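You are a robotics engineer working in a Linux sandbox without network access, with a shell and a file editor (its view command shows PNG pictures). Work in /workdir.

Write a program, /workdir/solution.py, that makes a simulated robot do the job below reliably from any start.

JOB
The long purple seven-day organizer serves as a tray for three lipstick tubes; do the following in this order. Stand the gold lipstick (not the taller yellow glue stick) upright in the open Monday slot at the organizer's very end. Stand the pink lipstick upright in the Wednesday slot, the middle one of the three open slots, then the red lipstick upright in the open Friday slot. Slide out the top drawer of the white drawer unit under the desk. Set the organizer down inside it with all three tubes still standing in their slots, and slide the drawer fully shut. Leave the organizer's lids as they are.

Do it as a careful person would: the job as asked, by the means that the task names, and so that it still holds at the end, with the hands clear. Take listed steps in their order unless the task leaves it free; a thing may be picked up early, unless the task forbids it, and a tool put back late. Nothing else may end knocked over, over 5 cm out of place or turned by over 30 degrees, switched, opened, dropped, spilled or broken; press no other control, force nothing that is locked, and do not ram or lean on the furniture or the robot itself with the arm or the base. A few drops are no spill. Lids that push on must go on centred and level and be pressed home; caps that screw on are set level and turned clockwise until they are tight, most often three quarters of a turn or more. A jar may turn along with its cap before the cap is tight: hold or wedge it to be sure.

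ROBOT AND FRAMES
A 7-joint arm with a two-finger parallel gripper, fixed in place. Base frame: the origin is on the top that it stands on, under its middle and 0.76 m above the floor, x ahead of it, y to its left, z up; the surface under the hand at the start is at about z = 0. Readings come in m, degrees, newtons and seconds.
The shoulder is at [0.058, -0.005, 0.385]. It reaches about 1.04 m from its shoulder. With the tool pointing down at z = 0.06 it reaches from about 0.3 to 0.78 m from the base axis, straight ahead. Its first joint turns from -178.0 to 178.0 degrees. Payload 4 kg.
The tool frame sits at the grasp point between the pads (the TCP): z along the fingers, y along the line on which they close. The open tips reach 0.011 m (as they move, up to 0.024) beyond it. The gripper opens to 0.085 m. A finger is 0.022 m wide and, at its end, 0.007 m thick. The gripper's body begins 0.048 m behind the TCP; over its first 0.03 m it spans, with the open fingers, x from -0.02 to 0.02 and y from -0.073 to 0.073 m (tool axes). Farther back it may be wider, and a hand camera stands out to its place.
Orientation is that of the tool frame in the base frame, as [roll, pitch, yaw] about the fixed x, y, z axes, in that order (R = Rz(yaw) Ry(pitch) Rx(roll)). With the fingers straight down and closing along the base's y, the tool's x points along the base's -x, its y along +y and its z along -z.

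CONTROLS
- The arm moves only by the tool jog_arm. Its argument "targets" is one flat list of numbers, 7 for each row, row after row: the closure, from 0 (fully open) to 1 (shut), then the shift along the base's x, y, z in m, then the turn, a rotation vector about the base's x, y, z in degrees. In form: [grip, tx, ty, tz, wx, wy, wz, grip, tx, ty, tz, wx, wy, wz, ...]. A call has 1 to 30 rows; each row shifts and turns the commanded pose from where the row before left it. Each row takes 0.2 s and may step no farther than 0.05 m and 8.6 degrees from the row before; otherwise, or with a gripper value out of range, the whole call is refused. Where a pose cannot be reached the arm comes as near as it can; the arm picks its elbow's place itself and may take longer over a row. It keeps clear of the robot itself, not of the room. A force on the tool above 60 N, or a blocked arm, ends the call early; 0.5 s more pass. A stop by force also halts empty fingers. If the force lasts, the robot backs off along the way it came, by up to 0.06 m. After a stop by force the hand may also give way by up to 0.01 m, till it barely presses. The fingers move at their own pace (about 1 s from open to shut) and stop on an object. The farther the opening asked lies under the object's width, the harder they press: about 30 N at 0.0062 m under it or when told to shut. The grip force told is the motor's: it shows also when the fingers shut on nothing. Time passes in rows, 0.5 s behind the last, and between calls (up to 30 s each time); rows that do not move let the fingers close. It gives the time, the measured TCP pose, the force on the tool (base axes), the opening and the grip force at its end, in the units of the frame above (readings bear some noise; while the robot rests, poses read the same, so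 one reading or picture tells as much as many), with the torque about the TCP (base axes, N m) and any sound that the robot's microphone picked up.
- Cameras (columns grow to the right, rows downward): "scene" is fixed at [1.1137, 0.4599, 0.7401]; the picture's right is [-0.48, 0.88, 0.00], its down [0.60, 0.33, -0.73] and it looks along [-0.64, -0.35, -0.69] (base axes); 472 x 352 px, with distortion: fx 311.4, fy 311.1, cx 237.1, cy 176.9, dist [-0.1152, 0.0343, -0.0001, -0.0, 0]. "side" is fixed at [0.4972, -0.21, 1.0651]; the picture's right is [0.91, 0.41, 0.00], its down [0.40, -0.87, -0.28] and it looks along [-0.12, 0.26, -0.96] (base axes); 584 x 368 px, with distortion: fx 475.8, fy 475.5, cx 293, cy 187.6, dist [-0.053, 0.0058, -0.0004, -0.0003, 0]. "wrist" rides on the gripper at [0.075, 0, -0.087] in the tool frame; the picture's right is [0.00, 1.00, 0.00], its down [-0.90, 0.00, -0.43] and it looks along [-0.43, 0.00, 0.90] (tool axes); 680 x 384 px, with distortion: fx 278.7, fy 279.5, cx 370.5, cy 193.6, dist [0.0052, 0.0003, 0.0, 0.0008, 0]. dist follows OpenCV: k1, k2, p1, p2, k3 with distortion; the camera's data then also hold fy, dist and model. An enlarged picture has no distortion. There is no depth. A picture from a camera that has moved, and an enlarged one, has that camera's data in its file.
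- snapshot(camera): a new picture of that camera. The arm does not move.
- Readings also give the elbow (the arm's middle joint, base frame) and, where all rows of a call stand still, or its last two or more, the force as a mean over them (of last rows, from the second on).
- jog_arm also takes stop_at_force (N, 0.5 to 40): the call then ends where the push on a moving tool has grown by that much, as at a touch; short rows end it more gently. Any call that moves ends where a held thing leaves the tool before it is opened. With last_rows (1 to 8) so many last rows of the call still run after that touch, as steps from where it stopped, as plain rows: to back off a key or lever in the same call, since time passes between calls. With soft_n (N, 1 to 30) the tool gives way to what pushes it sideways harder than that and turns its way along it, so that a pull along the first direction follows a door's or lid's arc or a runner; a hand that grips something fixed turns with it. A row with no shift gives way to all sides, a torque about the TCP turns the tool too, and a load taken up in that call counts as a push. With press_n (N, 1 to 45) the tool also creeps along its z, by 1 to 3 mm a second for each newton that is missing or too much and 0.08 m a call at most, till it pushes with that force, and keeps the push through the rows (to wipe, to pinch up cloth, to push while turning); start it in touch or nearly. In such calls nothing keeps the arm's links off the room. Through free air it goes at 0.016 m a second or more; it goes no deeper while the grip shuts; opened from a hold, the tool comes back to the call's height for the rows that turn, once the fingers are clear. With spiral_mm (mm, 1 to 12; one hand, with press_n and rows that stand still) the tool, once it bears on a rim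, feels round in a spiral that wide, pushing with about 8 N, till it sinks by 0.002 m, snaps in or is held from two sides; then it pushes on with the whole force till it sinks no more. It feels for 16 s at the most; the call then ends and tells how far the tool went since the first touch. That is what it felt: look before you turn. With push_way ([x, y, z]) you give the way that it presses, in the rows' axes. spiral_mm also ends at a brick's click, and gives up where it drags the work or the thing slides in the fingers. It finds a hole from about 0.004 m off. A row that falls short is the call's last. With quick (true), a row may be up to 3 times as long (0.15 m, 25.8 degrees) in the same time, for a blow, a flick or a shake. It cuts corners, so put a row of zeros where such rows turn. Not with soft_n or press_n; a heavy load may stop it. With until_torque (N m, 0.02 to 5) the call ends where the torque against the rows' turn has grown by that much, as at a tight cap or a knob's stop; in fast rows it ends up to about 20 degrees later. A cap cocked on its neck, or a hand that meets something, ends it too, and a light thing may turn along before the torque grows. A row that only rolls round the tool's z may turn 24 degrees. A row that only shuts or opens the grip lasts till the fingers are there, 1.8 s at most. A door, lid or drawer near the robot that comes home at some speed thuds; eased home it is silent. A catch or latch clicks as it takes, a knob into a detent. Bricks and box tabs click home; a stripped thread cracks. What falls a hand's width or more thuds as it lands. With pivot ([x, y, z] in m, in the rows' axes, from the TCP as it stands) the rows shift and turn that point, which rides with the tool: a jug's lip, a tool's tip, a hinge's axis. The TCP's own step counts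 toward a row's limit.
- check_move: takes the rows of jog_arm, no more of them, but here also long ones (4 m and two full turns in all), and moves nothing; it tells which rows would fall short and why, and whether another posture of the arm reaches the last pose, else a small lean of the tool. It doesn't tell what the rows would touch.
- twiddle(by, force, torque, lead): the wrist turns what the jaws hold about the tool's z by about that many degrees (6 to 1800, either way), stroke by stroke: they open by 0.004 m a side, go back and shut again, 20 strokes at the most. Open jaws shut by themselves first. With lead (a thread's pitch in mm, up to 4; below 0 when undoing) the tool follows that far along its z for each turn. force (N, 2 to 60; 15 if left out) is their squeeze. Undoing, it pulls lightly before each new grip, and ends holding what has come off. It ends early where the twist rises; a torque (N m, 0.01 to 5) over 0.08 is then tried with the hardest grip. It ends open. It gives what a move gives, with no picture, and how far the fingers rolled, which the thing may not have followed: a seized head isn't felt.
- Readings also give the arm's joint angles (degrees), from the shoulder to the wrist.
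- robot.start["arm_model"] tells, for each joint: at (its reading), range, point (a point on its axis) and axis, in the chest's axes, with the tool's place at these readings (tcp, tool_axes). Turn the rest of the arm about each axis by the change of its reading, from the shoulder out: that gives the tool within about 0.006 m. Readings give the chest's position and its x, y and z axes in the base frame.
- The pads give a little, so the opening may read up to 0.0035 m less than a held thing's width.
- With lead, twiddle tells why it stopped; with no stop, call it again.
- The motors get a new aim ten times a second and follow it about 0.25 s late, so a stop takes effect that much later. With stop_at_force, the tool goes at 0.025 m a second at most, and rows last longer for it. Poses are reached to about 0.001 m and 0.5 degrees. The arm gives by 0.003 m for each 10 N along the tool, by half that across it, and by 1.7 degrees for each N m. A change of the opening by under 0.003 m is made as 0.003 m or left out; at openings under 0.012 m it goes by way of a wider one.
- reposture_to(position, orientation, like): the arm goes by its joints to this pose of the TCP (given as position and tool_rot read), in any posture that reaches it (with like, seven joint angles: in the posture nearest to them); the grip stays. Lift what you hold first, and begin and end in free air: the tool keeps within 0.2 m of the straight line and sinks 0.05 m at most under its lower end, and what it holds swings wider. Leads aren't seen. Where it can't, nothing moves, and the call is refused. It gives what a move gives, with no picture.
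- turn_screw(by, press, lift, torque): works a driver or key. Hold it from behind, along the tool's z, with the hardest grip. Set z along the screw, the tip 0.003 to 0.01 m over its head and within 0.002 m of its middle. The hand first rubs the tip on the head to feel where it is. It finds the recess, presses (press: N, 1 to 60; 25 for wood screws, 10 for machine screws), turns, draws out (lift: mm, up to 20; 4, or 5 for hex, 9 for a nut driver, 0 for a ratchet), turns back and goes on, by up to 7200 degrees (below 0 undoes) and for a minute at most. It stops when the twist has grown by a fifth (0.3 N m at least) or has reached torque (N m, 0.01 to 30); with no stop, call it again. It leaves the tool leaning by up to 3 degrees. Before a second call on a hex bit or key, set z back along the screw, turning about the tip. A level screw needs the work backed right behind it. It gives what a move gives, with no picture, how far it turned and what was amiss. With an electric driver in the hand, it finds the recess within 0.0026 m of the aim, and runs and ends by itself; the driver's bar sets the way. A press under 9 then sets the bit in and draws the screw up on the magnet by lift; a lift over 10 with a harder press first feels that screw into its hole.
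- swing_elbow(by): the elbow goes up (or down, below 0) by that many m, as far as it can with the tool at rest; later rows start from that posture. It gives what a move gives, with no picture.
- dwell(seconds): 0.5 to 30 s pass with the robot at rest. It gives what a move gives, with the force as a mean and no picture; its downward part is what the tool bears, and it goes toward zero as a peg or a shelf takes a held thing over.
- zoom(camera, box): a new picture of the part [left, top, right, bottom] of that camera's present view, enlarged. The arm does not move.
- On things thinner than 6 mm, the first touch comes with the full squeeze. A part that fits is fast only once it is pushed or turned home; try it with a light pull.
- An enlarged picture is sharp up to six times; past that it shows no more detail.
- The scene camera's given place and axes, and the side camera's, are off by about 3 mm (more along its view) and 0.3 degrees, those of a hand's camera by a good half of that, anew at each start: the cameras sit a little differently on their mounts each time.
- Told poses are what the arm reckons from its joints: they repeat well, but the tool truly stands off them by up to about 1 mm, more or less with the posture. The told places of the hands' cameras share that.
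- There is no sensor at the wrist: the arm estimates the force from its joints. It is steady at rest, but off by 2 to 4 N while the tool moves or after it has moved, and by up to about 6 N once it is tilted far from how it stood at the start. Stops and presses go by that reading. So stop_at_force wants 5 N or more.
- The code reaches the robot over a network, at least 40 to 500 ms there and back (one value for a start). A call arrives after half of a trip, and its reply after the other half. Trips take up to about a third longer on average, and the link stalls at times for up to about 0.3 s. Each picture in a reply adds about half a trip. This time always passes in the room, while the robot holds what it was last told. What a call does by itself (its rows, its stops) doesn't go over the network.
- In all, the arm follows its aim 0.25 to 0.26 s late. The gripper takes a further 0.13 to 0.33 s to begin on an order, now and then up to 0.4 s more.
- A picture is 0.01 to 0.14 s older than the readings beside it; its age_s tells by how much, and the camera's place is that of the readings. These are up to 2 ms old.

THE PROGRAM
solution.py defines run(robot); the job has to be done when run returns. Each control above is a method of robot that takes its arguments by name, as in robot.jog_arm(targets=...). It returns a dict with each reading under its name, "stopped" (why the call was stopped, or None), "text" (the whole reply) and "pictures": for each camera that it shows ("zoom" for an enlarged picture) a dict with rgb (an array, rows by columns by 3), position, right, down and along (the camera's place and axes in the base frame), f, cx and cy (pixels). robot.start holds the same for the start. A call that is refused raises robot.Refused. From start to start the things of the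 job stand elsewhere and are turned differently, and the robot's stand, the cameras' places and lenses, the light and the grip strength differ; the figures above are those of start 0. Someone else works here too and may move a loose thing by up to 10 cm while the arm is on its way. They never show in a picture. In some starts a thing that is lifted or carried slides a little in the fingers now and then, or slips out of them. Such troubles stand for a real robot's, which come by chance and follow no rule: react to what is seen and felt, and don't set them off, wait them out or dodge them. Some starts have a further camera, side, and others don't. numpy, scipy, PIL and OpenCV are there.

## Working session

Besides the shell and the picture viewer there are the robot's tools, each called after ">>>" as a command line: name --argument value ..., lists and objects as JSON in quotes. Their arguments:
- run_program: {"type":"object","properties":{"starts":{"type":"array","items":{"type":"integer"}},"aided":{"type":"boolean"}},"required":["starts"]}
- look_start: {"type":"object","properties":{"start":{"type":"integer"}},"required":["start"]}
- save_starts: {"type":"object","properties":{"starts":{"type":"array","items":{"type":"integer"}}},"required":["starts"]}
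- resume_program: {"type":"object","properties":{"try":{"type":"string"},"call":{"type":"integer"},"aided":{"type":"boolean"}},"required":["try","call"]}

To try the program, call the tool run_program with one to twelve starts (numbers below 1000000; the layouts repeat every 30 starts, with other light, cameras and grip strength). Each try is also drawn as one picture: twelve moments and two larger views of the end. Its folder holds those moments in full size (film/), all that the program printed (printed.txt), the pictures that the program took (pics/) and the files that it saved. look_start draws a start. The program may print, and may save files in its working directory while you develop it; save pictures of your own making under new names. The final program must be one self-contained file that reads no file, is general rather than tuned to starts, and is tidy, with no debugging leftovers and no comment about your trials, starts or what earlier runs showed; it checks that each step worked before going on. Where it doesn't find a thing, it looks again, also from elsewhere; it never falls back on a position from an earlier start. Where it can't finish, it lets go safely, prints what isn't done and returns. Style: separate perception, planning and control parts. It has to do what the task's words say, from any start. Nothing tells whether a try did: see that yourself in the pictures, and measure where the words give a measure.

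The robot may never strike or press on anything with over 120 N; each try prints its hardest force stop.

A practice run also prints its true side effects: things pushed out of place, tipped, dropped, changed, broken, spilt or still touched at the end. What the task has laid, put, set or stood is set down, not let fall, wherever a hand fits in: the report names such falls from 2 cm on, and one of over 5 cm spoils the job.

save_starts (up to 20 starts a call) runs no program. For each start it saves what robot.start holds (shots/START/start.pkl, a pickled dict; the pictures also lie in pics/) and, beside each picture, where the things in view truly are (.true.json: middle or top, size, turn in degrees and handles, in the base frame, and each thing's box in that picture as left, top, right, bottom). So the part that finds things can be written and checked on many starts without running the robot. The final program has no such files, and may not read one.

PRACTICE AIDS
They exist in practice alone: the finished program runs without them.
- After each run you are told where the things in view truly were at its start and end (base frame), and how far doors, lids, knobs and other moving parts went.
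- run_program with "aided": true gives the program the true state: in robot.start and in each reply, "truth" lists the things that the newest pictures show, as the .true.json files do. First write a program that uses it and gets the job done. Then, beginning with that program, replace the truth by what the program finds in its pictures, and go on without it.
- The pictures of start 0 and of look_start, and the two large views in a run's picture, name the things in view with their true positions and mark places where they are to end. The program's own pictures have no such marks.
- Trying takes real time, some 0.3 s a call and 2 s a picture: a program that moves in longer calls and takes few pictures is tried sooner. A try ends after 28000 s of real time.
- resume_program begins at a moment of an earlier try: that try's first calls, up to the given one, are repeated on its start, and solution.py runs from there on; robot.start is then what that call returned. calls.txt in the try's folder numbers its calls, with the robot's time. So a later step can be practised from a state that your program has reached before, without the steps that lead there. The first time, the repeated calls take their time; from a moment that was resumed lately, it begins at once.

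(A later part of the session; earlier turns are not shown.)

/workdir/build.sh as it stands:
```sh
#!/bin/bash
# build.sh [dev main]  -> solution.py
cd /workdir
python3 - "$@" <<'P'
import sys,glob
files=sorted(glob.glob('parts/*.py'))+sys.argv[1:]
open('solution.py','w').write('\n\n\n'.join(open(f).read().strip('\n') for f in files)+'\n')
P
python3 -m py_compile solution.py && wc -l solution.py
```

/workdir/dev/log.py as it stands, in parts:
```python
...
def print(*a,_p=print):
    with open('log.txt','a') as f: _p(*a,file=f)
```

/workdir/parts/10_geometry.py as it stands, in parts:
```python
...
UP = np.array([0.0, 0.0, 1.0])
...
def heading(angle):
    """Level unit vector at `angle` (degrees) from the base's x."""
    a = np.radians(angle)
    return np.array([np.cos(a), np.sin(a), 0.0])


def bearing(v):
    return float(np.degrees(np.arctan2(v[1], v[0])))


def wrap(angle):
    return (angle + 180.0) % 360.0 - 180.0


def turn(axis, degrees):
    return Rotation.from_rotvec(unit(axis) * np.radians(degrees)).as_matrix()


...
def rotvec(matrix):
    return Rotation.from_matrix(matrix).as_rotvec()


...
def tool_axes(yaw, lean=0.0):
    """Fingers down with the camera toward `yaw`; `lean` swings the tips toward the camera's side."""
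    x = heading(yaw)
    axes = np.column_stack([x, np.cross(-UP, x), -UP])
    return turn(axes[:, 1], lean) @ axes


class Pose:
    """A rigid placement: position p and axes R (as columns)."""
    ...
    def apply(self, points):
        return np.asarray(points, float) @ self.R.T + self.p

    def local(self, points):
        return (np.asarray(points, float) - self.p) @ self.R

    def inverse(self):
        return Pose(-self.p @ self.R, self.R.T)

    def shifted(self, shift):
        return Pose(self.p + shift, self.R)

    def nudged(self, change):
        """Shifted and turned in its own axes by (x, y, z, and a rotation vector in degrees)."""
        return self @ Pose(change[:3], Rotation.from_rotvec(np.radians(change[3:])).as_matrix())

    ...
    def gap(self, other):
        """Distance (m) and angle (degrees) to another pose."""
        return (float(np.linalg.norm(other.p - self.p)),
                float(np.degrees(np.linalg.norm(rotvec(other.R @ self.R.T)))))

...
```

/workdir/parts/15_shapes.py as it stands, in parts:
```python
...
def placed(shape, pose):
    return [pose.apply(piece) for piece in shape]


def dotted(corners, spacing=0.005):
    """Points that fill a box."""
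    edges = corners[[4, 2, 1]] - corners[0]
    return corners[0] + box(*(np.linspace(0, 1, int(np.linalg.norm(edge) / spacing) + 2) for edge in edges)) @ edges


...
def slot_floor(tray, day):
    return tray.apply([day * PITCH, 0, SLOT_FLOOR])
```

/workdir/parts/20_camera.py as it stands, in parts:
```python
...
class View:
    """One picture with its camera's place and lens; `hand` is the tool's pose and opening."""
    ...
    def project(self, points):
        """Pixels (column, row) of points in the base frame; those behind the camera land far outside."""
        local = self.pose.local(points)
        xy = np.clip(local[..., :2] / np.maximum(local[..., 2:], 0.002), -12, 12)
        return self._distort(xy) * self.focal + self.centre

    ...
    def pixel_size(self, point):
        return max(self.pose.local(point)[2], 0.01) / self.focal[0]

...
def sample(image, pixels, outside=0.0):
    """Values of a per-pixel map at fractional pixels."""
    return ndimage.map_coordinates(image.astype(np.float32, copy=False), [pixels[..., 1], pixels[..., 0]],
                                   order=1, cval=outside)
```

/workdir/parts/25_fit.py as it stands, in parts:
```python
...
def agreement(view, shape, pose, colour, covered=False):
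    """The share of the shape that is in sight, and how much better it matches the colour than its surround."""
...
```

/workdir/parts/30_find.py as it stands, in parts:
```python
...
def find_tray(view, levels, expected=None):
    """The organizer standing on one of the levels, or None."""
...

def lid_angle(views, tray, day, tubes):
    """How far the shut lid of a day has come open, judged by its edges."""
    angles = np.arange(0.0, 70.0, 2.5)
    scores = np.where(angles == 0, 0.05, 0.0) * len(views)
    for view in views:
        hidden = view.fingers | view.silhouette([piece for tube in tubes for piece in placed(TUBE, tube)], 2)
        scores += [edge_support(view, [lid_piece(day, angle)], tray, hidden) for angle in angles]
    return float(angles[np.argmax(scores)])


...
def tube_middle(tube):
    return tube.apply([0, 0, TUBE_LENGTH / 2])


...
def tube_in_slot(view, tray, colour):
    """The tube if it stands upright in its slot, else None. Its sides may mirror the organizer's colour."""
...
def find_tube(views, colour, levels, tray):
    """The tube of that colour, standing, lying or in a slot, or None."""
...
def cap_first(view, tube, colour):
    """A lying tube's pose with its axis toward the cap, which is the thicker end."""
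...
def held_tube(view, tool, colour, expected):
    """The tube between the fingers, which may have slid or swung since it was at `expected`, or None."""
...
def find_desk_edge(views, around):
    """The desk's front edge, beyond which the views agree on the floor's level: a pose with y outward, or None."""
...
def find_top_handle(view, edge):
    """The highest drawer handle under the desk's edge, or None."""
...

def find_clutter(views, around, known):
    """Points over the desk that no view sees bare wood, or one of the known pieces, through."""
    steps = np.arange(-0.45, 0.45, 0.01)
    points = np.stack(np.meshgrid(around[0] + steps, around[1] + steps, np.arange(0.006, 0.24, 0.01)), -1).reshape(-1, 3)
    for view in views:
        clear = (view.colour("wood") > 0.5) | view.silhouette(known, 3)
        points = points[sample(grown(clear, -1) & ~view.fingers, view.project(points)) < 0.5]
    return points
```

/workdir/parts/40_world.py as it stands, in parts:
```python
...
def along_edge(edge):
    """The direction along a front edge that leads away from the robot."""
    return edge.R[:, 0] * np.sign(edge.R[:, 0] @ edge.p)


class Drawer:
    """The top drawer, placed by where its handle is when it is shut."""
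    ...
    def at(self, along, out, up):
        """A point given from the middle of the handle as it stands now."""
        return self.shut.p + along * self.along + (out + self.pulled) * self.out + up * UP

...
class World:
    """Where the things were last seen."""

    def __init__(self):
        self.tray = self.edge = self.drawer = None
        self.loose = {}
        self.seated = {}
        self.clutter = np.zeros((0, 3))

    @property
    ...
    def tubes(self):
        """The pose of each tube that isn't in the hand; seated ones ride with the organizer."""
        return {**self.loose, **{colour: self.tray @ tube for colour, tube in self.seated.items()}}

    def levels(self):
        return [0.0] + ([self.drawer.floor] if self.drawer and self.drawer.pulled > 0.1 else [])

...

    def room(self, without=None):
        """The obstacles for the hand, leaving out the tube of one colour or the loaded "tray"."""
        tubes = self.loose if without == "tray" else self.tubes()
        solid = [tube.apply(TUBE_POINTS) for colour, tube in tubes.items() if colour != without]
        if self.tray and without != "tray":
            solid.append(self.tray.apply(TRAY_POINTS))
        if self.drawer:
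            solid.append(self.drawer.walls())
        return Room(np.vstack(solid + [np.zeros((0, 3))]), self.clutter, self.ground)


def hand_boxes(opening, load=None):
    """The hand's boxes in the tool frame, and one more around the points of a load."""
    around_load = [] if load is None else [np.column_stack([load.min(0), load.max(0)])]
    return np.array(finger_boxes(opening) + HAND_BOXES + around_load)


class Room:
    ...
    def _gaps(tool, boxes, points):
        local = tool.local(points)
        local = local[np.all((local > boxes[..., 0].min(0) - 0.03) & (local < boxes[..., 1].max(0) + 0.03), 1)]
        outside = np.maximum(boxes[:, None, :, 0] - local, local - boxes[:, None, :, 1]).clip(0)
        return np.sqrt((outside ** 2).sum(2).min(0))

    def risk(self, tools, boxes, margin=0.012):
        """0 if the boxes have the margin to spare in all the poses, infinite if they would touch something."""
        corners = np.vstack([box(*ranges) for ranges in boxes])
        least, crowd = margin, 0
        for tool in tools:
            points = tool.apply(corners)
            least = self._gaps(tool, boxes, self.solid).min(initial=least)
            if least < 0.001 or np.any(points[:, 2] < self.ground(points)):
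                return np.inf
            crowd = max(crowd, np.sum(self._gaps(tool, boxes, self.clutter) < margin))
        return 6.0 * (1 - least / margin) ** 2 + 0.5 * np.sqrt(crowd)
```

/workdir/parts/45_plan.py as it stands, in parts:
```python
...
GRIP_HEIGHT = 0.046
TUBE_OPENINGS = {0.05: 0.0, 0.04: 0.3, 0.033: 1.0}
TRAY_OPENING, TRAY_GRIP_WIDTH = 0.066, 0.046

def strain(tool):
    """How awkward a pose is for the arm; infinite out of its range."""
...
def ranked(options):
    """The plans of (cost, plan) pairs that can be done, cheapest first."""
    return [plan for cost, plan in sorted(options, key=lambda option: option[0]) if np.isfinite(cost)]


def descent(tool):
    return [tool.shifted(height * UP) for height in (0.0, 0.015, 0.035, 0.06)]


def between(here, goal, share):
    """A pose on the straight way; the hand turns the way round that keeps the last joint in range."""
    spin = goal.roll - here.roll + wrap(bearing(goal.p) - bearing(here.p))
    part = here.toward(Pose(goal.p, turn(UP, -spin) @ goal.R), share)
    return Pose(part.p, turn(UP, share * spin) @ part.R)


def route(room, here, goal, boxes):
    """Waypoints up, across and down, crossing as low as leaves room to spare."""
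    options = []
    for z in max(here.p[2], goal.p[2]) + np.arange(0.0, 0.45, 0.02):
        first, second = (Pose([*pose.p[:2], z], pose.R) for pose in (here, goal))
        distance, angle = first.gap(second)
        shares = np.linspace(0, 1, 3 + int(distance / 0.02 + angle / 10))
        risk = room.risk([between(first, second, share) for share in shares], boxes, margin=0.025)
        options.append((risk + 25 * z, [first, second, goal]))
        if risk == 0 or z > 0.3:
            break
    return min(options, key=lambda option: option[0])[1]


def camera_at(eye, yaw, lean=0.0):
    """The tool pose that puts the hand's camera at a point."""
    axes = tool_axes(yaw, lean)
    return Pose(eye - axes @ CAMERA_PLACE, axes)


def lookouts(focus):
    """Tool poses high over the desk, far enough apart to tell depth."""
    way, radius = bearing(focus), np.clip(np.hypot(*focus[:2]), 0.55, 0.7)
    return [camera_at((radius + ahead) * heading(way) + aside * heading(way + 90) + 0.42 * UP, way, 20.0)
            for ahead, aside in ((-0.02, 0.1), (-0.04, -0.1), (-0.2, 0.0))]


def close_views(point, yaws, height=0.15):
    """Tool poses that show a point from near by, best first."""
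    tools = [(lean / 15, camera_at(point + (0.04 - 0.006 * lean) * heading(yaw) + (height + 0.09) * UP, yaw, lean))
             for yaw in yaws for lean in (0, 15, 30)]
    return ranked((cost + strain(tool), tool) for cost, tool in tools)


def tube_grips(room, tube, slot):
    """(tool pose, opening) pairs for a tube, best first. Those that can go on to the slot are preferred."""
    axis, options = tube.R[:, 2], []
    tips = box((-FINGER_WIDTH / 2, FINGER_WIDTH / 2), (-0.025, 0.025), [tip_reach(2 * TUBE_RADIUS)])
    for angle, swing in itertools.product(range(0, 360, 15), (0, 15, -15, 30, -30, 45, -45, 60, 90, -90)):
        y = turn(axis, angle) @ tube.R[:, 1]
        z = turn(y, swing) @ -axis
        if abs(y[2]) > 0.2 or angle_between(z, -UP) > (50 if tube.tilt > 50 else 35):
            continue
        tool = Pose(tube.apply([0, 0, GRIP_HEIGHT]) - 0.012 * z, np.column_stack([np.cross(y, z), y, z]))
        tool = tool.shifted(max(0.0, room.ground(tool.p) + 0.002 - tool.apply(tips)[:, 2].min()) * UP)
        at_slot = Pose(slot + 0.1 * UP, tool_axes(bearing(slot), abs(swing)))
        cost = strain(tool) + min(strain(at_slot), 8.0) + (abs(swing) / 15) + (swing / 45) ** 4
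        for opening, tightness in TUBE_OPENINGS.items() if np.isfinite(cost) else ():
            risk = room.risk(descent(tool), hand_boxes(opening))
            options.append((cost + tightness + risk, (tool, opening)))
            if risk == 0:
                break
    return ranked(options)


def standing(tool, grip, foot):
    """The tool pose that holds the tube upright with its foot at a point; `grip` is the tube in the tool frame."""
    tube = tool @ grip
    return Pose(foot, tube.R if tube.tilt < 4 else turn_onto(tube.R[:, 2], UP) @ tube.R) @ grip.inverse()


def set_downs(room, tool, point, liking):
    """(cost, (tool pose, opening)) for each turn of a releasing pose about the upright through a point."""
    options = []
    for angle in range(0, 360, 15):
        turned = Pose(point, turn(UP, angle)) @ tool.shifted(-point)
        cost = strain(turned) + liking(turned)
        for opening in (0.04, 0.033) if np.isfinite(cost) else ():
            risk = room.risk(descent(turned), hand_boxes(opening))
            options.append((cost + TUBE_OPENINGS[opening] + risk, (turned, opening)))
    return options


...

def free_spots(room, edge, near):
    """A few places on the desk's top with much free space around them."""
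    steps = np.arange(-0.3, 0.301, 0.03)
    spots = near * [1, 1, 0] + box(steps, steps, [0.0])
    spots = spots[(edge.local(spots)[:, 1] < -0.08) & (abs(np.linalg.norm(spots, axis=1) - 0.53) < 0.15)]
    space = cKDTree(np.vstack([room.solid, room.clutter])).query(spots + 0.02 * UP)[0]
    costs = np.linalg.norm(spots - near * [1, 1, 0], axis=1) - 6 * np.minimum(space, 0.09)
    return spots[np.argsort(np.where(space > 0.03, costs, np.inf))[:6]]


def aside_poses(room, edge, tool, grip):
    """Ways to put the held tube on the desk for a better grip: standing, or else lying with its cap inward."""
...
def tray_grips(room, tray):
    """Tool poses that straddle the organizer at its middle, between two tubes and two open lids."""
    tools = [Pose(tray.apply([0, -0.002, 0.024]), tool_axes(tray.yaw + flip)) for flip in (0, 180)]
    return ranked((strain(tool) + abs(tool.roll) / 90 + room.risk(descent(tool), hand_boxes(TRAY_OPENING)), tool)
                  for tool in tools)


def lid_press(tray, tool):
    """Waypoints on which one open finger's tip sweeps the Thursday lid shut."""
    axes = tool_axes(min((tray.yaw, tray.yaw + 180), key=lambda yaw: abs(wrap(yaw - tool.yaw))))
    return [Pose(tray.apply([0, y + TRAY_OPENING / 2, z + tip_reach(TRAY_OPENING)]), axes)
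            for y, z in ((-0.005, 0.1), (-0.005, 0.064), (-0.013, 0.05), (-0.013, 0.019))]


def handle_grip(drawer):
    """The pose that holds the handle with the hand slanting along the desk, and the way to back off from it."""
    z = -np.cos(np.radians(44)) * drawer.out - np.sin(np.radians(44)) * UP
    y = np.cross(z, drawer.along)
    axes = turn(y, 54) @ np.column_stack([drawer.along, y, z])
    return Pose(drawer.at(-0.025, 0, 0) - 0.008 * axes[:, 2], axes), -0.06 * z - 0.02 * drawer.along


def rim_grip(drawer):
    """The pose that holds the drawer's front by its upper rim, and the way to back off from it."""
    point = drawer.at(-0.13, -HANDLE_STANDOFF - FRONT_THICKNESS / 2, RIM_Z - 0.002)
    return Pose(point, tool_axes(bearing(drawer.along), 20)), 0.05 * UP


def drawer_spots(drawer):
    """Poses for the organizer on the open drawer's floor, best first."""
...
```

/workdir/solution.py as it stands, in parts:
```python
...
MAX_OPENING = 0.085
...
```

```bash
cd /workdir && df -h . | tail -1 && ls runs/008_start0 runs/008_start0/pics | head -30 && python3 - <<'P'
s=open('parts/45_plan.py').read()
s=s.replace('''TUBE_OPENINGS = {0.05: 0.0, 0.04: 0.3, 0.033: 1.0}
''','''TUBE_OPENINGS, RELEASE_OPENING = (0.05, 0.04, 0.033), 0.034
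''')
s=s.replace('''        for opening, tightness in TUBE_OPENINGS.items() if np.isfinite(cost) else ():
            risk = room.risk(descent(tool), hand_boxes(opening))
            options.append((cost + tightness + risk, (tool, opening)))
''','''        for rank, opening in enumerate(TUBE_OPENINGS if np.isfinite(cost) else ()):
            risk = room.risk(descent(tool), hand_boxes(opening))
            options.append((cost + 0.4 * rank + risk, (tool, opening)))
''')
a=s.index('def set_downs'); b=s.index('def free_spots')
s=s[:a]+'''def set_downs(room, tool, point, dislike):
    """(cost, tool pose) for each turn of a releasing pose about the upright through a point."""
    tools = [Pose(point, turn(UP, angle)) @ tool.shifted(-point) for angle in range(0, 360, 15)]
    return [(strain(tool) + dislike(tool) + room.risk(descent(tool), hand_boxes(RELEASE_OPENING)), tool)
            for tool in tools if np.isfinite(strain(tool))]


def slot_poses(room, tool, grip, tray, day):
    """Ways to stand the held tube in a slot. The camera sees the organizer best from a long side."""
    foot = slot_floor(tray, day)
    return ranked(set_downs(room, standing(tool, grip, foot), foot, lambda pose: 2 * abs(pose.R[:, 0] @ tray.R[:, 0])))


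'''+s[b:]
a=s.index('def close_views'); b=s.index('def tube_grips')
s=s[:a]+'''def close_views(room, point, yaws):
    """Tool poses that show a point from near by, best first."""
    options = []
    for yaw, lean, height in itertools.product(yaws, (0, 15, 30), (0.24, 0.28)):
        tool = camera_at(point + (0.065 - 0.005 * lean) * heading(yaw) + height * UP, yaw, lean)
        options.append((lean / 15 + 25 * height + strain(tool) + room.risk([tool], hand_boxes(MAX_OPENING)), tool))
    return ranked(options)


'''+s[b:]
s=s.replace("    return min(options, key=lambda option: option[0])[1]","    return min(reversed(options), key=lambda option: option[0])[1]")
s=s.replace('''def handle_grip(drawer):
    """The pose that holds the handle with the hand slanting along the desk, and the way to back off from it."""''','''def front_views(edge, near):
    """Tool poses that look back at what is under the desk's edge."""
    foot = edge.apply([edge.local(near)[0], 0.2, 0.24])
    tools = [camera_at(foot + step * along_edge(edge), bearing(edge.R[:, 1])) for step in (0.0, -0.1, 0.1, -0.25)]
    return [tool for tool in tools if np.isfinite(strain(tool))]


def drawer_view(drawer, out):
    """The tool pose that looks along the drawer's front from above, `out` in front of its handle."""
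    return camera_at(drawer.at(-0.12, out, 0.28), bearing(drawer.along), 30.0)


def handle_grip(drawer):
    """The way in to the handle, ending at the grip; the hand slants along the desk to stay in reach."""''')
s=s.replace('''    return Pose(drawer.at(-0.025, 0, 0) - 0.008 * axes[:, 2], axes), -0.06 * z - 0.02 * drawer.along
''','''    grip = Pose(drawer.at(-0.025, 0, 0) - 0.008 * axes[:, 2], axes)
    near = grip.shifted(-0.06 * z - 0.02 * drawer.along)
    return near.shifted(0.13 * UP + 0.05 * drawer.out - 0.04 * drawer.along), near, grip
''')
s=s.replace('''    """The pose that holds the drawer's front by its upper rim, and the way to back off from it."""
    point = drawer.at(-0.13, -HANDLE_STANDOFF - FRONT_THICKNESS / 2, RIM_Z - 0.002)
    return Pose(point, tool_axes(bearing(drawer.along), 20)), 0.05 * UP
''','''    """The way in to the upper rim of the drawer's front, ending at the grip."""
    point = drawer.at(-0.13, -HANDLE_STANDOFF - FRONT_THICKNESS / 2, RIM_Z - 0.002)
    grip = Pose(point, tool_axes(bearing(drawer.along), 20.0))
    return grip.shifted(0.12 * UP + 0.03 * drawer.out), grip.shifted(0.04 * UP), grip
''')
open('parts/45_plan.py','w').write(s)

s=open('parts/40_world.py').read()
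s=s.replace('''            crowd = max(crowd, np.sum(self._gaps(tool, boxes, self.clutter) < margin))
        return 6.0 * (1 - least / margin) ** 2 + 0.5 * np.sqrt(crowd)''','''            crowd = max(crowd, np.sum((1 - self._gaps(tool, boxes, self.clutter) / margin).clip(0) ** 2))
        return 6.0 * (1 - least / margin) ** 2 + 1.5 * np.sqrt(crowd)''')
s=s.replace('''        self.tray = self.edge = self.drawer = None
''','''        self.tray = self.edge = self.drawer = None
        self.held = self.grip = None
''')
s=s.replace('''    """Where the things were last seen."""''','''    """Where the things were last seen. `held` is a tube's colour or "tray", `grip` its pose in the tool frame."""''')
s=s.replace('''    def room(self, without=None):
        """The obstacles for the hand, leaving out the tube of one colour or the loaded "tray"."""
''','''    def load(self):
        """Points of what the hand carries, in the tool frame, or None."""
        return self.held and self.grip.apply(TRAY_POINTS if self.held == "tray" else TUBE_POINTS)

    def room(self, without=None):
        """The obstacles for the hand, leaving out what it holds or is about to take."""
        without = without or self.held
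''')
open('parts/40_world.py','w').write(s)

s=open('parts/30_find.py').read()
s=s.replace('''def lid_angle(''','''def camera_offset(tools, trays):
    """How far the hand's camera sits off its told place, from where the organizer on the desk seemed to be."""
    model = np.vstack([np.hstack([np.eye(3)[:, :2], tool.R]) for tool in tools])
    return np.linalg.lstsq(model, np.concatenate([tray.p for tray in trays]), rcond=None)[0][2:]


def lid_angle(''')
s=s.replace('''def find_clutter(''','''def drawer_travel(view, shut):
    """How far the drawer stands out, judged by its handle, or None."""
    guesses = [shut.nudged([0, out, 0, 0, 0, 0]) for out in np.arange(0.0, 0.4, 0.004)]
    handle = max(guesses, key=lambda pose: agreement(view, HANDLE, pose, "brass")[1])
    handle = fit([view], HANDLE, handle, "brass", (0.004, 0.006, 0, 0, 0, 0), reach=0.005)
    share, score = agreement(view, HANDLE, handle, "brass")
    return float(shut.local(handle.p)[1]) if share > 0.6 and score > 0.5 else None


def bareness(view, spot):
    """The share of bare white floor under and around the organizer's place."""
    points = spot.apply(dotted(box((-0.12, 0.12), (-0.045, 0.045), (0, 0))))
    pixels = view.project(points)
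    shown = sample(view.fingers, pixels, outside=1.0) < 0.01
    return float(sample(view.colour("white"), pixels[shown]).sum() / max(shown.sum(), 0.5 * len(points)))


def find_clutter(''')
open('parts/30_find.py','w').write(s)
P
cat > parts/70_arm.py <<'P'
# ------------------------------------------------------------------ control: the arm and the cameras

class Trouble(Exception):
    """A step did not work out."""


def rows_through(poses):
    """Shifts and turns from each pose to the next."""
    return np.array([np.r_[b.p - a.p, np.degrees(rotvec(b.R @ a.R.T))] for a, b in zip(poses, poses[1:])])


class Arm:
    """Moves the tool along eased straight lines and keeps the latest reading."""

    def __init__(self, robot):
        self.robot = robot
        self.reading = robot.start
        self.closure = 1.0 - min(self.width / MAX_OPENING, 1.0)
        self.gripped = None
        self.aim = self.pose

    @property
    def pose(self):
        axes = Rotation.from_euler("xyz", self.reading["tool_rot"], degrees=True).as_matrix()
        return Pose(self.reading["position"], axes)

    @property
    def width(self):
        return self.reading["gripper_width"]

    @property
    def holding(self):
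        return bool(self.gripped and abs(self.width - self.gripped) < 0.004 and self.reading["finger_force"] > 10)

    def _targets(self, rows):
        return [float(value) for row in rows for value in (self.closure, *row)]

    def _jog(self, rows, **options):
        """Run the rows; returns why they stopped early, or None."""
        for part in np.array_split(rows, int(np.ceil(len(rows) / 30))):
            self.reading = self.robot.jog_arm(targets=self._targets(part), **options)
            if self.reading["stopped"]:
                break
        return self.reading["stopped"]

    def reaches(self, *goals):
        legs = zip((self.aim,) + goals, goals)
        poses = [self.aim] + [between(a, b, share) for a, b in legs for share in (0.25, 0.5, 0.75, 1.0)]
        return "fall short" not in self.robot.check_move(targets=self._targets(rows_through(poses)))["text"]

    def move(self, goal, speed=0.2, loaded=False, **options):
        """Head straight for the goal (m/s); returns why the move stopped early, or None.

        A loaded arm lags behind its aim, so the aim is kept for the next move.
        """
        steps = rows_through([between(self.aim, goal, share) for share in np.linspace(0, 1, 5)])
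        seconds = 4 * max(np.linalg.norm(steps[:, :3], axis=1).max() / speed,
                          np.linalg.norm(steps[:, 3:], axis=1).max() / min(38.0, 300 * speed))
        count = int(np.ceil(seconds / 0.2)) + (2 if seconds > 0.2 else 1)
        paces = np.minimum(np.minimum(np.arange(count) + 1, count - np.arange(count)), 3) / 3
        if paces.sum() < seconds / 0.2:
            paces = np.insert(paces, count // 2, 1.0)
        shares = np.r_[0, np.cumsum(paces)] / paces.sum()
        stopped = self._jog(rows_through([between(self.aim, goal, share) for share in shares]), **options)
        self.aim = goal if loaded and not stopped else self.pose
        return stopped

    def go(self, goal, speed=0.2, **options):
        """Move to the goal and make sure that the tool is there, still with what it held."""
        distance, angle = self.aim.gap(goal)
        stopped = (distance > 0.0007 or angle > 0.5) and self.move(goal, speed, **options)
        self.check_hold()
        distance, angle = self.pose.gap(goal)
        if stopped or distance > 0.006 or angle > 3:
            raise Trouble(f"the hand did not get to {goal.p.round(3)}: {stopped or 'it fell short'}")

    def touch_down(self, depth):
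        """Lower what is held until it rests on something; returns whether it does."""
        stopped = self.move(self.aim.shifted(-depth * UP), 0.012, stop_at_force=6)
        self.check_hold()
        return bool(stopped)

    def check_hold(self):
        if self.gripped and not self.holding:
            raise Trouble("the fingers have lost what they held")

    def unwind(self):
        """Roll the hand until its last joint is in the middle of its range."""
        angle = self.reading["joint angles"][-1]
        count = int(abs(angle) / 7.5) + 1
        self._jog(np.tile([0, 0, 0, 0, 0, -angle / count], (count, 1)))
        self.aim = self.pose

    def open(self, width):
        self.gripped = None
        closure = float(np.clip(1.0 - width / MAX_OPENING, 0.0, 1.0))
        if abs(closure - self.closure) > 0.01:
            self.closure = closure
            self._jog(np.zeros((2, 6)))

    def grip(self, width):
        """Close on a thing of that width and make sure that it is between the fingers."""
        self.open(width - 0.009)
        self.gripped = width
        if not self.holding:
            raise Trouble(f"the fingers closed to {self.width:.3f} m instead of {width:.3f} m")

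    def wait(self, seconds):
        self.reading = self.robot.dwell(seconds=seconds)


class Eye:
    """Takes pictures, and corrects the place of the hand's camera once that has been measured."""

    def __init__(self, robot, arm):
        self.robot, self.arm = robot, arm
        self.offset = np.zeros(3)
        self.calibrated = False

    def _from_hand(self, reply):
        (picture,), tool = reply["pictures"].values(), self.arm.pose
        return View(dict(picture, position=picture["position"] - tool.R @ self.offset), (tool, self.arm.width))

    def look(self):
        return self._from_hand(self.robot.snapshot(camera="wrist"))

    def zoom(self, view, point, size):
        """An enlarged picture of `size` metres around a point of the present view."""
        half = min(size / view.pixel_size(point) / 2, view.height / 2 - 1)
        u, v = np.clip(view.project(point), half, [view.width - half - 1, view.height - half - 1])
        return self._from_hand(self.robot.zoom(camera="wrist", box=[int(k) for k in (u - half, v - half, u + half, v + half)]))

    def fixed_views(self):
        for camera in self.robot.start["pictures"].keys() - {"wrist"}:
            yield View(self.robot.snapshot(camera=camera)["pictures"][camera])
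P
cat > parts/80_job.py <<'P'
# ------------------------------------------------------------------ control: the job

HAND_OVER, WIDE_OPEN = 0.145, 0.3


class Job:
    """The steps of the job. Each one checks its result and raises Trouble where it has gone wrong."""

    def __init__(self, robot):
        self.arm = Arm(robot)
        self.eye = Eye(robot, self.arm)
        self.world = World()
        self.done = False

    # -- getting about

    def travel(self, goal, speed=0.2):
        boxes = hand_boxes(self.arm.width, self.world.load())
        for pose in route(self.world.room(), self.arm.aim, goal, boxes):
            self.arm.go(pose, speed)

    def look_from(self, tool):
        self.travel(tool)
        return self.eye.look()

    def first_in_reach(self, tools, purpose):
        for tool in tools[:20]:
            if self.arm.reaches(Pose([*tool.p[:2], max(tool.p[2], 0.15)], tool.R), tool):
                return tool
        raise Trouble(f"there is no clear way to {purpose}")

    def look_at(self, point, yaws):
        return self.look_from(self.first_in_reach(close_views(self.world.room(), point, yaws), "a close look"))

    # -- keeping track of the things

    def places_to_search(self):
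        world = self.world
        if world.tray:
            yield world.tray.p
        for view in self.eye.fixed_views():
            tray = find_tray(view, world.levels())
            if tray:
                yield tray.p
        for way in (0, 30, -30, 65, -65):
            yield 0.55 * heading(way)

    def survey(self):
        """Look from high up, at one place after another, until the organizer, the edge and the tubes are known."""
        world, found = self.world, None
        self.arm.open(MAX_OPENING)
        for focus in self.places_to_search():
            views = [self.look_from(tool) for tool in lookouts(focus)]
            found = next(filter(None, (find_tray(view, world.levels(), world.tray) for view in views)), found)
            world.tray = found or world.tray
            world.edge = world.edge or find_desk_edge(views, focus)
            for colour in SLOTS.keys() - world.seated.keys():
                tube = find_tube(views, colour, world.levels(), found)
                world.loose.update({colour: tube} if tube else {})
            if found and world.edge and len(world.tubes()) == len(SLOTS):
                known = placed(TRAY, found) + [piece for tube in world.tubes().values() for piece in placed(TUBE, tube)]
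                world.clutter = find_clutter(views, found.p, known, world.edge)
                return
        raise Trouble("not all of the things are in sight")

    def track_tray(self, view):
        """Note where the view shows the organizer; returns how far that is from where it was."""
        world = self.world
        tray = find_tray(view, world.levels(), world.tray)
        if tray is None:
            raise Trouble("the organizer is not where it was")
        distance, angle = world.tray.gap(tray)
        world.tray = tray
        return distance + np.radians(angle) * TRAY_HALF_LENGTH

    def calibrate(self):
        """Measure the hand camera's offset by seeing the organizer from two sides."""
        tools, trays = [], []
        for side in (50, -50):
            self.track_tray(self.look_at(self.world.tray.p, [bearing(self.world.tray.p) + side]))
            tools.append(self.arm.pose)
            trays.append(self.world.tray)
        offset = camera_offset(tools, trays)
        if np.linalg.norm(offset) > 0.008:
            raise Trouble("the organizer was not at the same place in two views")
        self.eye.offset, self.eye.calibrated = offset, True
        self.world.tray = trays[-1].shifted(-tools[-1].R @ offset)

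    def inspect_tray(self):
        """Look at the organizer from near by, and note which tubes stand in their slots."""
        world = self.world
        for _ in range(3):
            view = self.look_at(world.tray.p, (world.tray.yaw + 90, world.tray.yaw - 90))
            if self.track_tray(view) < 0.03:
                break
        world.seated = {}
        for colour in SLOTS.keys() - world.loose.keys():
            tube = tube_in_slot(view, world.tray, colour)
            world.seated.update({colour: world.tray.inverse() @ tube} if tube else {})
        return view

    def inspect_tube(self, colour):
        """Measure a tube that lies or leans from two sides, and tell its cap from its foot."""
        world, views = self.world, []
        middle = tube_middle(world.loose[colour])
        for side in (50, -50):
            view = self.look_at(middle - 0.03 * UP, bearing(middle) + side + np.array([0, 20, -20]))
            views.append(self.eye.zoom(view, middle, 0.13))
        tube = find_tube(views, colour, world.levels(), world.tray)
        if tube is None:
            del world.loose[colour]
            raise Trouble(f"the {colour} tube is not where it was")
        tube = fit(views, TUBE, tube, colour, (0.003, 0.003, 0.003, 5, 5, 0), reach=0.003)
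        world.loose[colour] = cap_first(views[-1], tube, colour) if tube.tilt > 50 else tube

    # -- the tubes

    def hover_over_tube(self, colour):
        """Bring the open hand over the tube, following it if it has been moved; returns the gripping pose."""
        world = self.world
        for _ in range(4):
            if world.loose[colour].tilt > 8:
                self.inspect_tube(colour)
            tube = world.loose[colour]
            openings = dict(tube_grips(world.room(colour), tube, slot_floor(world.tray, SLOTS[colour])))
            tool = self.first_in_reach(list(openings), f"the {colour} tube")
            self.arm.open(openings[tool])
            seen = find_tube([self.look_from(tool.shifted(0.06 * UP))], colour, world.levels(), world.tray)
            if seen is None:
                del world.loose[colour]
                raise Trouble(f"the {colour} tube is not where it was")
            shift = (tube_middle(seen) - tube_middle(tube)) * [1, 1, 0]
            if np.linalg.norm(shift) < 0.007:
                world.loose[colour] = tube.shifted(shift)
                return tool.shifted(shift)
            world.loose[colour] = seen
        raise Trouble(f"the {colour} tube does not stay in one place")

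    def take_tube(self, colour):
        arm, world = self.arm, self.world
        tool = self.hover_over_tube(colour)
        tube = world.loose.pop(colour)
        arm.go(tool.shifted(0.05 * UP), 0.05)
        arm.go(tool, 0.025, stop_at_force=8)
        arm.grip(2 * TUBE_RADIUS)
        world.held, world.grip = colour, arm.pose.inverse() @ tube
        world.grip.p[1] = 0.0
        arm.go(tool.shifted(0.04 * UP), 0.06)
        self.look_at_hold()

    def look_at_hold(self):
        """See whether the tube has shifted between the fingers; returns the view."""
        view, tool, world = self.eye.look(), self.arm.pose, self.world
        tube = held_tube(view, tool, world.held, tool @ world.grip)
        if tube:
            world.grip = tool.inverse() @ tube
        return view

    def release(self, opening, rise):
        self.arm.open(opening)
        self.world.held = None
        self.arm.go(self.arm.aim.shifted(rise * UP), 0.06)

    def set_tube_aside(self):
        """Put the held tube on a free part of the desk."""
        arm, world = self.arm, self.world
        tool = self.first_in_reach(aside_poses(world.room(), world.edge, arm.aim, world.grip), "a free place")
        self.travel(tool.shifted(0.04 * UP), 0.12)
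        self.look_at_hold()
        tube = arm.aim @ world.grip
        if tube.tilt < 50:
            arm.go(standing(arm.aim, world.grip, tube.p * [1, 1, 0] + 0.02 * UP), 0.05)
        arm.touch_down(0.05)
        world.loose[world.held] = arm.pose @ world.grip
        self.release(RELEASE_OPENING, 0.08)

    def hover_over_slot(self, day):
        """Carry the held tube over its slot, following the organizer if it has been moved."""
        arm, world = self.arm, self.world
        for _ in range(4):
            tool = self.first_in_reach(slot_poses(world.room(), arm.aim, world.grip, world.tray, day), "the slot")
            self.travel(tool.shifted(0.09 * UP), 0.12)
            if self.track_tray(self.look_at_hold()) < 0.01:
                arm.go(standing(arm.aim, world.grip, slot_floor(world.tray, day) + 0.035 * UP), 0.06)
                if self.track_tray(self.look_at_hold()) < 0.006:
                    return
        raise Trouble("the organizer does not stay in one place")

    def insert_tube(self, colour):
        arm, world, day = self.arm, self.world, SLOTS[colour]
        for _ in range(3):
            self.hover_over_slot(day)
            arm.go(standing(arm.aim, world.grip, slot_floor(world.tray, day) + 0.024 * UP), 0.03)
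            touched = arm.touch_down(0.05)
            self.track_tray(self.eye.look())
            x, y, z = world.tray.local((arm.pose @ world.grip).p) - [day * PITCH, 0, SLOT_FLOOR]
            if touched and abs(x) < 0.007 and abs(y) < 0.011 and z < 0.009:
                return self.release(RELEASE_OPENING, 0.06)
            arm.go(arm.aim.shifted(0.05 * UP), 0.05)
        raise Trouble(f"the {colour} tube does not go into its slot")

    def seat_tube(self, colour):
        """Stand a tube in its slot, or on the desk first if the grip that it allowed is too slanted."""
        self.take_tube(colour)
        if self.world.grip.tilt < 143:
            return self.set_tube_aside()
        self.insert_tube(colour)
        self.inspect_tray()
        if colour not in self.world.seated:
            raise Trouble(f"the {colour} tube is not standing in its slot")

    # -- the drawer

    def find_drawer(self):
        world = self.world
        self.arm.open(MAX_OPENING)
        for tool in front_views(world.edge, world.tray.p):
            views = [self.look_from(tool)]
            handle = find_top_handle(views[0], world.edge)
            if handle:
                views.append(self.look_from(drawer_view(Drawer(handle), 0.08)))
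                for reach in (0.01, 0.004):
                    handle = fit(views, HANDLE, handle, "brass", (0.01, 0.01, 0.01, 0, 0, 2), reach)
                if drawer_travel(views[1], handle) is not None:
                    world.drawer = Drawer(handle)
                    return
        raise Trouble("the top drawer's handle is not in sight")

    def read_drawer(self):
        drawer = self.world.drawer
        for out in (0.08, 0.0):
            pulled = drawer_travel(self.look_from(drawer_view(drawer, out)), drawer.shut)
            if pulled is not None:
                drawer.pulled = pulled
                return
        raise Trouble("the top drawer's handle is not in sight")

    def slide_drawer(self, way_in, width, target):
        """Grip the drawer and slide it until it stands out by `target`; the last bit home goes by feel."""
        arm, drawer = self.arm, self.world.drawer
        far, near, grip = way_in(drawer)
        begin, way = drawer.pulled, np.sign(target - drawer.pulled)
        arm.open(width + 0.02)
        self.travel(far)
        arm.go(near, 0.12)
        try:
            arm.go(grip, 0.025, stop_at_force=8)
            arm.grip(width)
            start = arm.pose.p
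            for speed in (0.05, 0.03):
                left = way * (max(target, 0.015) - drawer.pulled)
                if left > 0.003:
                    arm.move(arm.aim.shifted(way * left * drawer.out), speed, loaded=True)
                    arm.check_hold()
                    drawer.pulled = begin + (arm.pose.p - start) @ drawer.out
            if target == 0:
                arm.move(arm.aim.shifted(-0.06 * drawer.out), 0.012, loaded=True, stop_at_force=12)
                drawer.pulled = begin + (arm.pose.p - start) @ drawer.out
        finally:
            arm.move(arm.pose, 0.05)
            arm.open(width + 0.02)
            for pose, speed in zip(way_in(drawer)[1::-1], (0.05, 0.12)):
                arm.move(pose, speed)
        self.read_drawer()

    def open_drawer(self):
        """Start the drawer by its handle, then take it by its rim, which stays within reach."""
        if self.world.drawer is None:
            self.find_drawer()
        drawer = self.world.drawer
        if drawer.pulled < HAND_OVER - 0.02:
            self.slide_drawer(handle_grip, 2 * HANDLE_RADIUS, HAND_OVER)
        if HAND_OVER - 0.02 <= drawer.pulled < WIDE_OPEN - 0.02:
            self.slide_drawer(rim_grip, FRONT_THICKNESS, WIDE_OPEN)
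        if drawer.pulled < WIDE_OPEN - 0.02:
            raise Trouble("the drawer has not come out far enough")

    def close_drawer(self):
        drawer = self.world.drawer
        if drawer.pulled > HAND_OVER + 0.01:
            self.slide_drawer(rim_grip, FRONT_THICKNESS, HAND_OVER - 0.01)
        if drawer.pulled <= HAND_OVER + 0.01:
            self.slide_drawer(handle_grip, 2 * HANDLE_RADIUS, 0.0)
        if drawer.pulled > 0.003:
            raise Trouble("the drawer is not shut")

    # -- the organizer

    def tray_is_in_order(self):
        """Check the tubes, and press the Thursday lid shut again if the fingers have lifted it."""
        arm, world = self.arm, self.world
        for presses in range(3):
            view = self.inspect_tray()
            if len(world.seated) < len(SLOTS):
                return False
            if presses == 2 or lid_angle([view], world.tray, THURSDAY, world.tubes().values()) < 7:
                return True
            above, *sweep = lid_press(world.tray)
            arm.open(TRAY_OPENING)
            self.travel(above)
            any(arm.move(pose, 0.015, stop_at_force=6) for pose in sweep)
            arm.go(arm.aim.shifted(0.08 * UP), 0.05)

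    def find_spot(self):
        drawer = self.world.drawer
        view = self.look_from(drawer_view(drawer, -0.17))
        spots = ranked((20 * (1 - bareness(view, spot)) + 0.1 * k, spot) for k, spot in enumerate(drawer_spots(drawer)))
        if bareness(view, spots[0]) < 0.85:
            raise Trouble("there is no free place in the drawer")
        return spots[0]

    def take_tray(self):
        arm, world = self.arm, self.world
        arm.open(TRAY_OPENING)
        for _ in range(4):
            tool = self.first_in_reach(tray_grips(world.room("tray"), world.tray), "the organizer")
            if self.track_tray(self.look_from(tool.shifted(0.09 * UP))) < 0.006:
                break
        else:
            raise Trouble("the organizer does not stay in one place")
        tool = min(tray_grips(world.room("tray"), world.tray), key=lambda pose: pose.gap(tool)[1])
        arm.go(tool.shifted(0.085 * UP), 0.05)
        arm.go(tool, 0.025, stop_at_force=8)
        arm.grip(TRAY_GRIP_WIDTH)
        world.held, world.grip = "tray", arm.pose.inverse() @ world.tray
        arm.go(tool.shifted(0.03 * UP), 0.04)

    def set_tray_down(self, spot):
        """Carry the held organizer to a place, either end first, and stand it there."""
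        arm, world = self.arm, self.world
        tools = [spot.nudged([0, 0, 0, 0, 0, flip]) @ world.grip.inverse() for flip in (0, 180)]
        self.travel(min(tools, key=lambda tool: abs(tool.roll)).shifted(0.03 * UP), 0.08)
        if not arm.touch_down(0.05):
            raise Trouble("the organizer found nothing to stand on")
        world.tray = arm.pose @ world.grip
        self.release(TRAY_OPENING, 0.1)

    # -- the whole

    def step(self):
        """Do what is next."""
        world = self.world
        waiting = [colour for colour in SLOTS if colour not in world.seated]
        if world.edge is None or len(world.tubes()) < len(SLOTS):
            self.survey()
        elif not self.eye.calibrated:
            self.calibrate()
        elif waiting:
            self.seat_tube(waiting[0])
        elif not world.stowed:
            self.open_drawer()
            spot = self.find_spot()
            if self.tray_is_in_order():
                self.take_tray()
                self.set_tray_down(spot)
        elif world.drawer.pulled < WIDE_OPEN - 0.02 or self.tray_is_in_order():
            self.close_drawer()
            self.done = True

    def let_go(self):
        """Put down what the hand still holds, open it and lift it clear."""
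        arm, world = self.arm, self.world
        arm.wait(1.0)
        if arm.holding:
            try:
                self.set_tray_down(world.tray) if world.held == "tray" else self.set_tube_aside()
            except Trouble:
                arm.move(arm.aim.shifted(-0.3 * UP), 0.025, stop_at_force=6) if arm.holding else None
        opening = max(arm.width, (arm.gripped or 0.0) + 0.016)
        world.held = None
        arm.open(opening)
        arm.move(Pose([*arm.aim.p[:2], max(arm.aim.p[2], 0.16)], arm.aim.R), 0.06)

    def recover(self):
        self.let_go()
        if self.world.drawer:
            self.read_drawer()
        if self.world.tray and not (self.world.stowed and self.world.drawer.pulled < WIDE_OPEN - 0.02):
            try:
                self.inspect_tray()
            except Trouble:
                self.survey()

    def undone(self):
        world = self.world
        steps = [f"standing the {colour} tube in its slot" for colour in SLOTS if colour not in world.seated]
        steps += [] if world.tray and world.stowed else ["putting the organizer in the drawer"]
        return ", ".join(steps + ["shutting the drawer on it"])


def run(robot):
    job, troubles, upset = Job(robot), 0, False
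    job.arm.unwind()
    for _ in range(40):
        try:
            job.recover() if upset else job.step()
            upset = False
        except (Trouble, robot.Refused) as trouble:
            print(f"Trouble: {trouble}")
            troubles, upset = troubles + 1, True
        if job.done:
            return print("The job is done.")
        if troubles > 10:
            break
    job.let_go()
    print(f"Not done: {job.undone()}.")
P
python3 - <<'P'
s=open('/workdir/parts/45_plan.py').read()
s=s.replace('''def lid_press(tray, tool):''','''def lid_press(tray):''').replace("key=lambda yaw: abs(wrap(yaw - tool.yaw))","key=lambda yaw: abs(wrap(yaw - bearing(tray.p)))")
open('/workdir/parts/45_plan.py','w').write(s)
s=open('/workdir/parts/30_find.py').read()
s=s.replace("def find_clutter(views, around, known):","def find_clutter(views, around, known, edge):")
s=s.replace("""-1).reshape(-1, 3)
    for view in views:""","""-1).reshape(-1, 3)
    points = points[edge.local(points)[:, 1] < -0.02]
    for view in views:""")
open('/workdir/parts/30_find.py','w').write(s)
P
cat > dev/wrap.py <<'P'
_run=run
def run(robot):
    import pickle,traceback,time,inspect,builtins
    shots=[]; L=open('log.txt','w'); st={'arm':None}
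    def lg(*a): builtins.print(*a,file=L); L.flush()
    def pr(*a): lg('##',*a); builtins.print(*a)
    globals()['print']=pr
    def who(): return '<'.join([f.function for f in inspect.stack(0) if f.function in Job.__dict__ and f.function not in('step','travel','look_from')][:2])
    def fmt(x):
        if isinstance(x,Pose): return f"({(x.p*1e3).round(1).tolist()} y{x.yaw:.1f} t{x.tilt:.1f})"
        if isinstance(x,np.ndarray): return str(x.round(4).tolist()) if x.size<5 else f'n={len(x)}'
        if isinstance(x,float): return f'{x:.4f}'
        return str(x)
    def tr(r):
        T=r.get('truth')
        if not T: return ''
        return ' TRUE '+' '.join(f"{t['name'][:4]}{t['centre']}y{t['yaw']}t{t['tilt']}" for t in T if t['name'] in('lipstick','pill organizer'))+''.join(f" {t['name'][-12:]}={t['now']}" for t in T if 'thursday' in t['name'] or 'top drawer' in t['name'])
    oj=Arm._jog
    def jog(self,rows,**o):
        st['arm']=self; s=oj(self,rows,**o); r=self.reading
        known=('time','position','tool_rot','ft_force','wrist_torque','gripper_width','finger_force','joint angles','elbow','chest','joints allow','mean force','stops so far')
        lg(f"{r['time']:.0f}",who(),len(rows),np.round(r['position'],4).tolist(),np.round(r['tool_rot']).astype(int).tolist(),'F',np.round(r['ft_force']).astype(int).tolist(),'w',r['gripper_width'],round(r['finger_force']),np.round(r['joint angles']).astype(int).tolist(),[l[:70] for l in r['text'].split('\n') if not l.startswith(known)] or '')
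        return s
    Arm._jog=jog
    ofh=Eye._from_hand
    def fh(self,reply):
        v=ofh(self,reply); (p,)=reply['pictures'].values(); a=self.arm
        q={k:x for k,x in p.items() if k!='rgb'}; q['png']=cv2.imencode('.png',np.asarray(p['rgb']))[1]
        shots.append(dict(tag=who(),pic=q,truth=reply.get('truth',[]),p=a.pose.p,R=a.pose.R,width=a.width,off=self.offset.copy()))
        lg('  PIC',len(shots)-1,tr(reply)); return v
    Eye._from_hand=fh
    def spy(n):
        f=globals()[n]
        def g(*a,**k):
            t=time.time(); x=f(*a,**k); lg('   ',n,[b for b in a if isinstance(b,str)] or '',fmt(x),f'{time.time()-t:.1f}s'); return x
        globals()[n]=g
    for n in 'find_tray find_tube held_tube tube_in_slot cap_first lid_angle find_desk_edge find_top_handle drawer_travel bareness find_clutter camera_offset'.split(): spy(n)
    orr=Arm.reaches
    def reaches(self,*g):
        x=orr(self,*g)
        if not x: lg('    unreachable',fmt(g[-1]))
        return x
    Arm.reaches=reaches
    try: _run(robot)
    except Exception: pr(traceback.format_exc())
    finally: pickle.dump(shots,open('shots.pkl','wb'))
P
./build.sh dev/wrap.py
```

```text
/dev/vda        252G  2.4G   79G   3% /
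runs/008_start0:
calls.txt
film
film.png
log.txt
pics
printed.txt
shots.pkl
solution.py

runs/008_start0/pics:
000_scene.json
000_scene.png
000_side.json
000_side.png
000_wrist.json
000_wrist.png
003_wrist.json
003_wrist.png
004_scene.json
004_scene.png
006_wrist.json
006_wrist.png
008_wrist.json
008_wrist.png
011_wrist.json
011_wrist.png
014_wrist.json
014_wrist.png
017_wrist.json
1561 solution.py
```

>>> run_program --starts '[0]' --aided true

```text
start 0: the program ran to its end; ended at 384 s after 203 calls; force stops 0; side effects: none; picture: runs/009_start0/film.png
truly, at the start (base frame, m): lipstick middle [0.39, -0.05, 0.033], turned 0.0 degrees; pill organizer Monday cell top [0.525, 0.034, 0.004], turned 24.0 degrees; lipstick middle [0.55, -0.06, 0.033], turned 0.0 degrees; pill organizer Wednesday cell top [0.582, 0.059, 0.004], turned 24.0 degrees; lipstick middle [0.37, 0.04, 0.033], turned 0.0 degrees; pill organizer Friday cell top [0.638, 0.085, 0.004], turned 24.0 degrees; desk top drawer middle [0.665, -0.13, -0.171], slid to 0.0 (shut 0.0, open 0.447); pill organizer middle [0.61, 0.072, 0.01], turned 24.0 degrees; lipstick cap middle [0.37, 0.04, 0.052], turned 0.0 degrees; pill organizer monday lid middle [0.511, 0.065, 0.039], turned to 125.0 degrees (shut 0.0, open 125.0); pill organizer wednesday lid middle [0.568, 0.09, 0.039], turned to 125.0 degrees (shut 0.0, open 125.0); lipstick cap middle [0.39, -0.05, 0.052], turned 0.0 degrees; pill organizer tuesday lid middle [0.555, 0.044, 0.022], turned to -0.0 degrees (shut 0.0, open 125.0); lipstick cap middle [0.55, -0.06, 0.052], turned 0.0 degrees; pill organizer friday lid middle [0.624, 0.116, 0.039], turned to 125.0 degrees (shut 0.0, open 125.0); pill organizer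 thursday lid middle [0.611, 0.069, 0.022], turned to -0.0 degrees (shut 0.0, open 125.0)
truly, at the end (base frame, m): lipstick middle [0.596, -0.026, -0.169], turned 111.0 degrees; desk top drawer middle [0.665, -0.13, -0.171], slid to 0.0 (shut 0.0, open 0.447); pill organizer middle [0.564, -0.03, -0.196], turned 0.0 degrees; pill organizer wednesday lid middle [0.533, 0.004, -0.167], turned to 125.0 degrees (shut 0.0, open 125.0); pill organizer monday lid middle [0.471, 0.003, -0.167], turned to 125.0 degrees (shut 0.0, open 125.0); pill organizer friday lid middle [0.595, 0.004, -0.167], turned to 125.0 degrees (shut 0.0, open 125.0); lipstick cap middle [0.533, -0.027, -0.151], turned 21.0 degrees; lipstick cap middle [0.472, -0.028, -0.151], turned 21.0 degrees; lipstick cap middle [0.596, -0.026, -0.151], turned 111.0 degrees; eraser middle [0.77, 0.01, 0.006], turned -150.0 degrees; crumpled paper middle [0.819, 0.076, 0.023], turned 40.0 degrees; pill organizer tuesday lid middle [0.502, -0.034, -0.184], turned to -0.0 degrees (shut 0.0, open 125.0); pill organizer thursday lid middle [0.564, -0.033, -0.184], turned to 0.0 degrees (shut 0.0, open 125.0); pill organizer saturday lid middle [0.626, -0.033, -0.184], turned to -0.0 degrees (shut 0.0, open 125.0); pill organizer sunday lid middle [0.657, -0.033, -0.184], turned to -0.0 degrees (shut 0.0, open 125.0); blank coaster middle [0.62, -0.14, 0.003], turned 0.0 degrees
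truly, parts that move: desk top drawer slides from 0 (shut) to 447 (open) mm: 0 at the start, 0 to 301.7 on the way, 0 at the end; pill organizer monday lid turns from 0 (shut) to 125 (open) degrees: 125 at the start, 125 to 125 on the way, 125 at the end; pill organizer wednesday lid turns from 0 (shut) to 125 (open) degrees: 125 at the start, 125 to 125 on the way, 125 at the end; pill organizer tuesday lid turns from 0 (shut) to 125 (open) degrees: -0 at the start, -0 to -0 on the way, -0 at the end; pill organizer friday lid turns from 0 (shut) to 125 (open) degrees: 125 at the start, 125 to 125 on the way, 125 at the end; pill organizer thursday lid turns from 0 (shut) to 125 (open) degrees: -0 at the start, -0 to 0.1 on the way, 0 at the end; pill organizer saturday lid turns from 0 (shut) to 125 (open) degrees: -0 at the start, -0 to -0 on the way, -0 at the end; pill organizer sunday lid turns from 0 (shut) to 125 (open) degrees: -0 at the start, -0 to -0 on the way, -0 at the end
The job is done.
```

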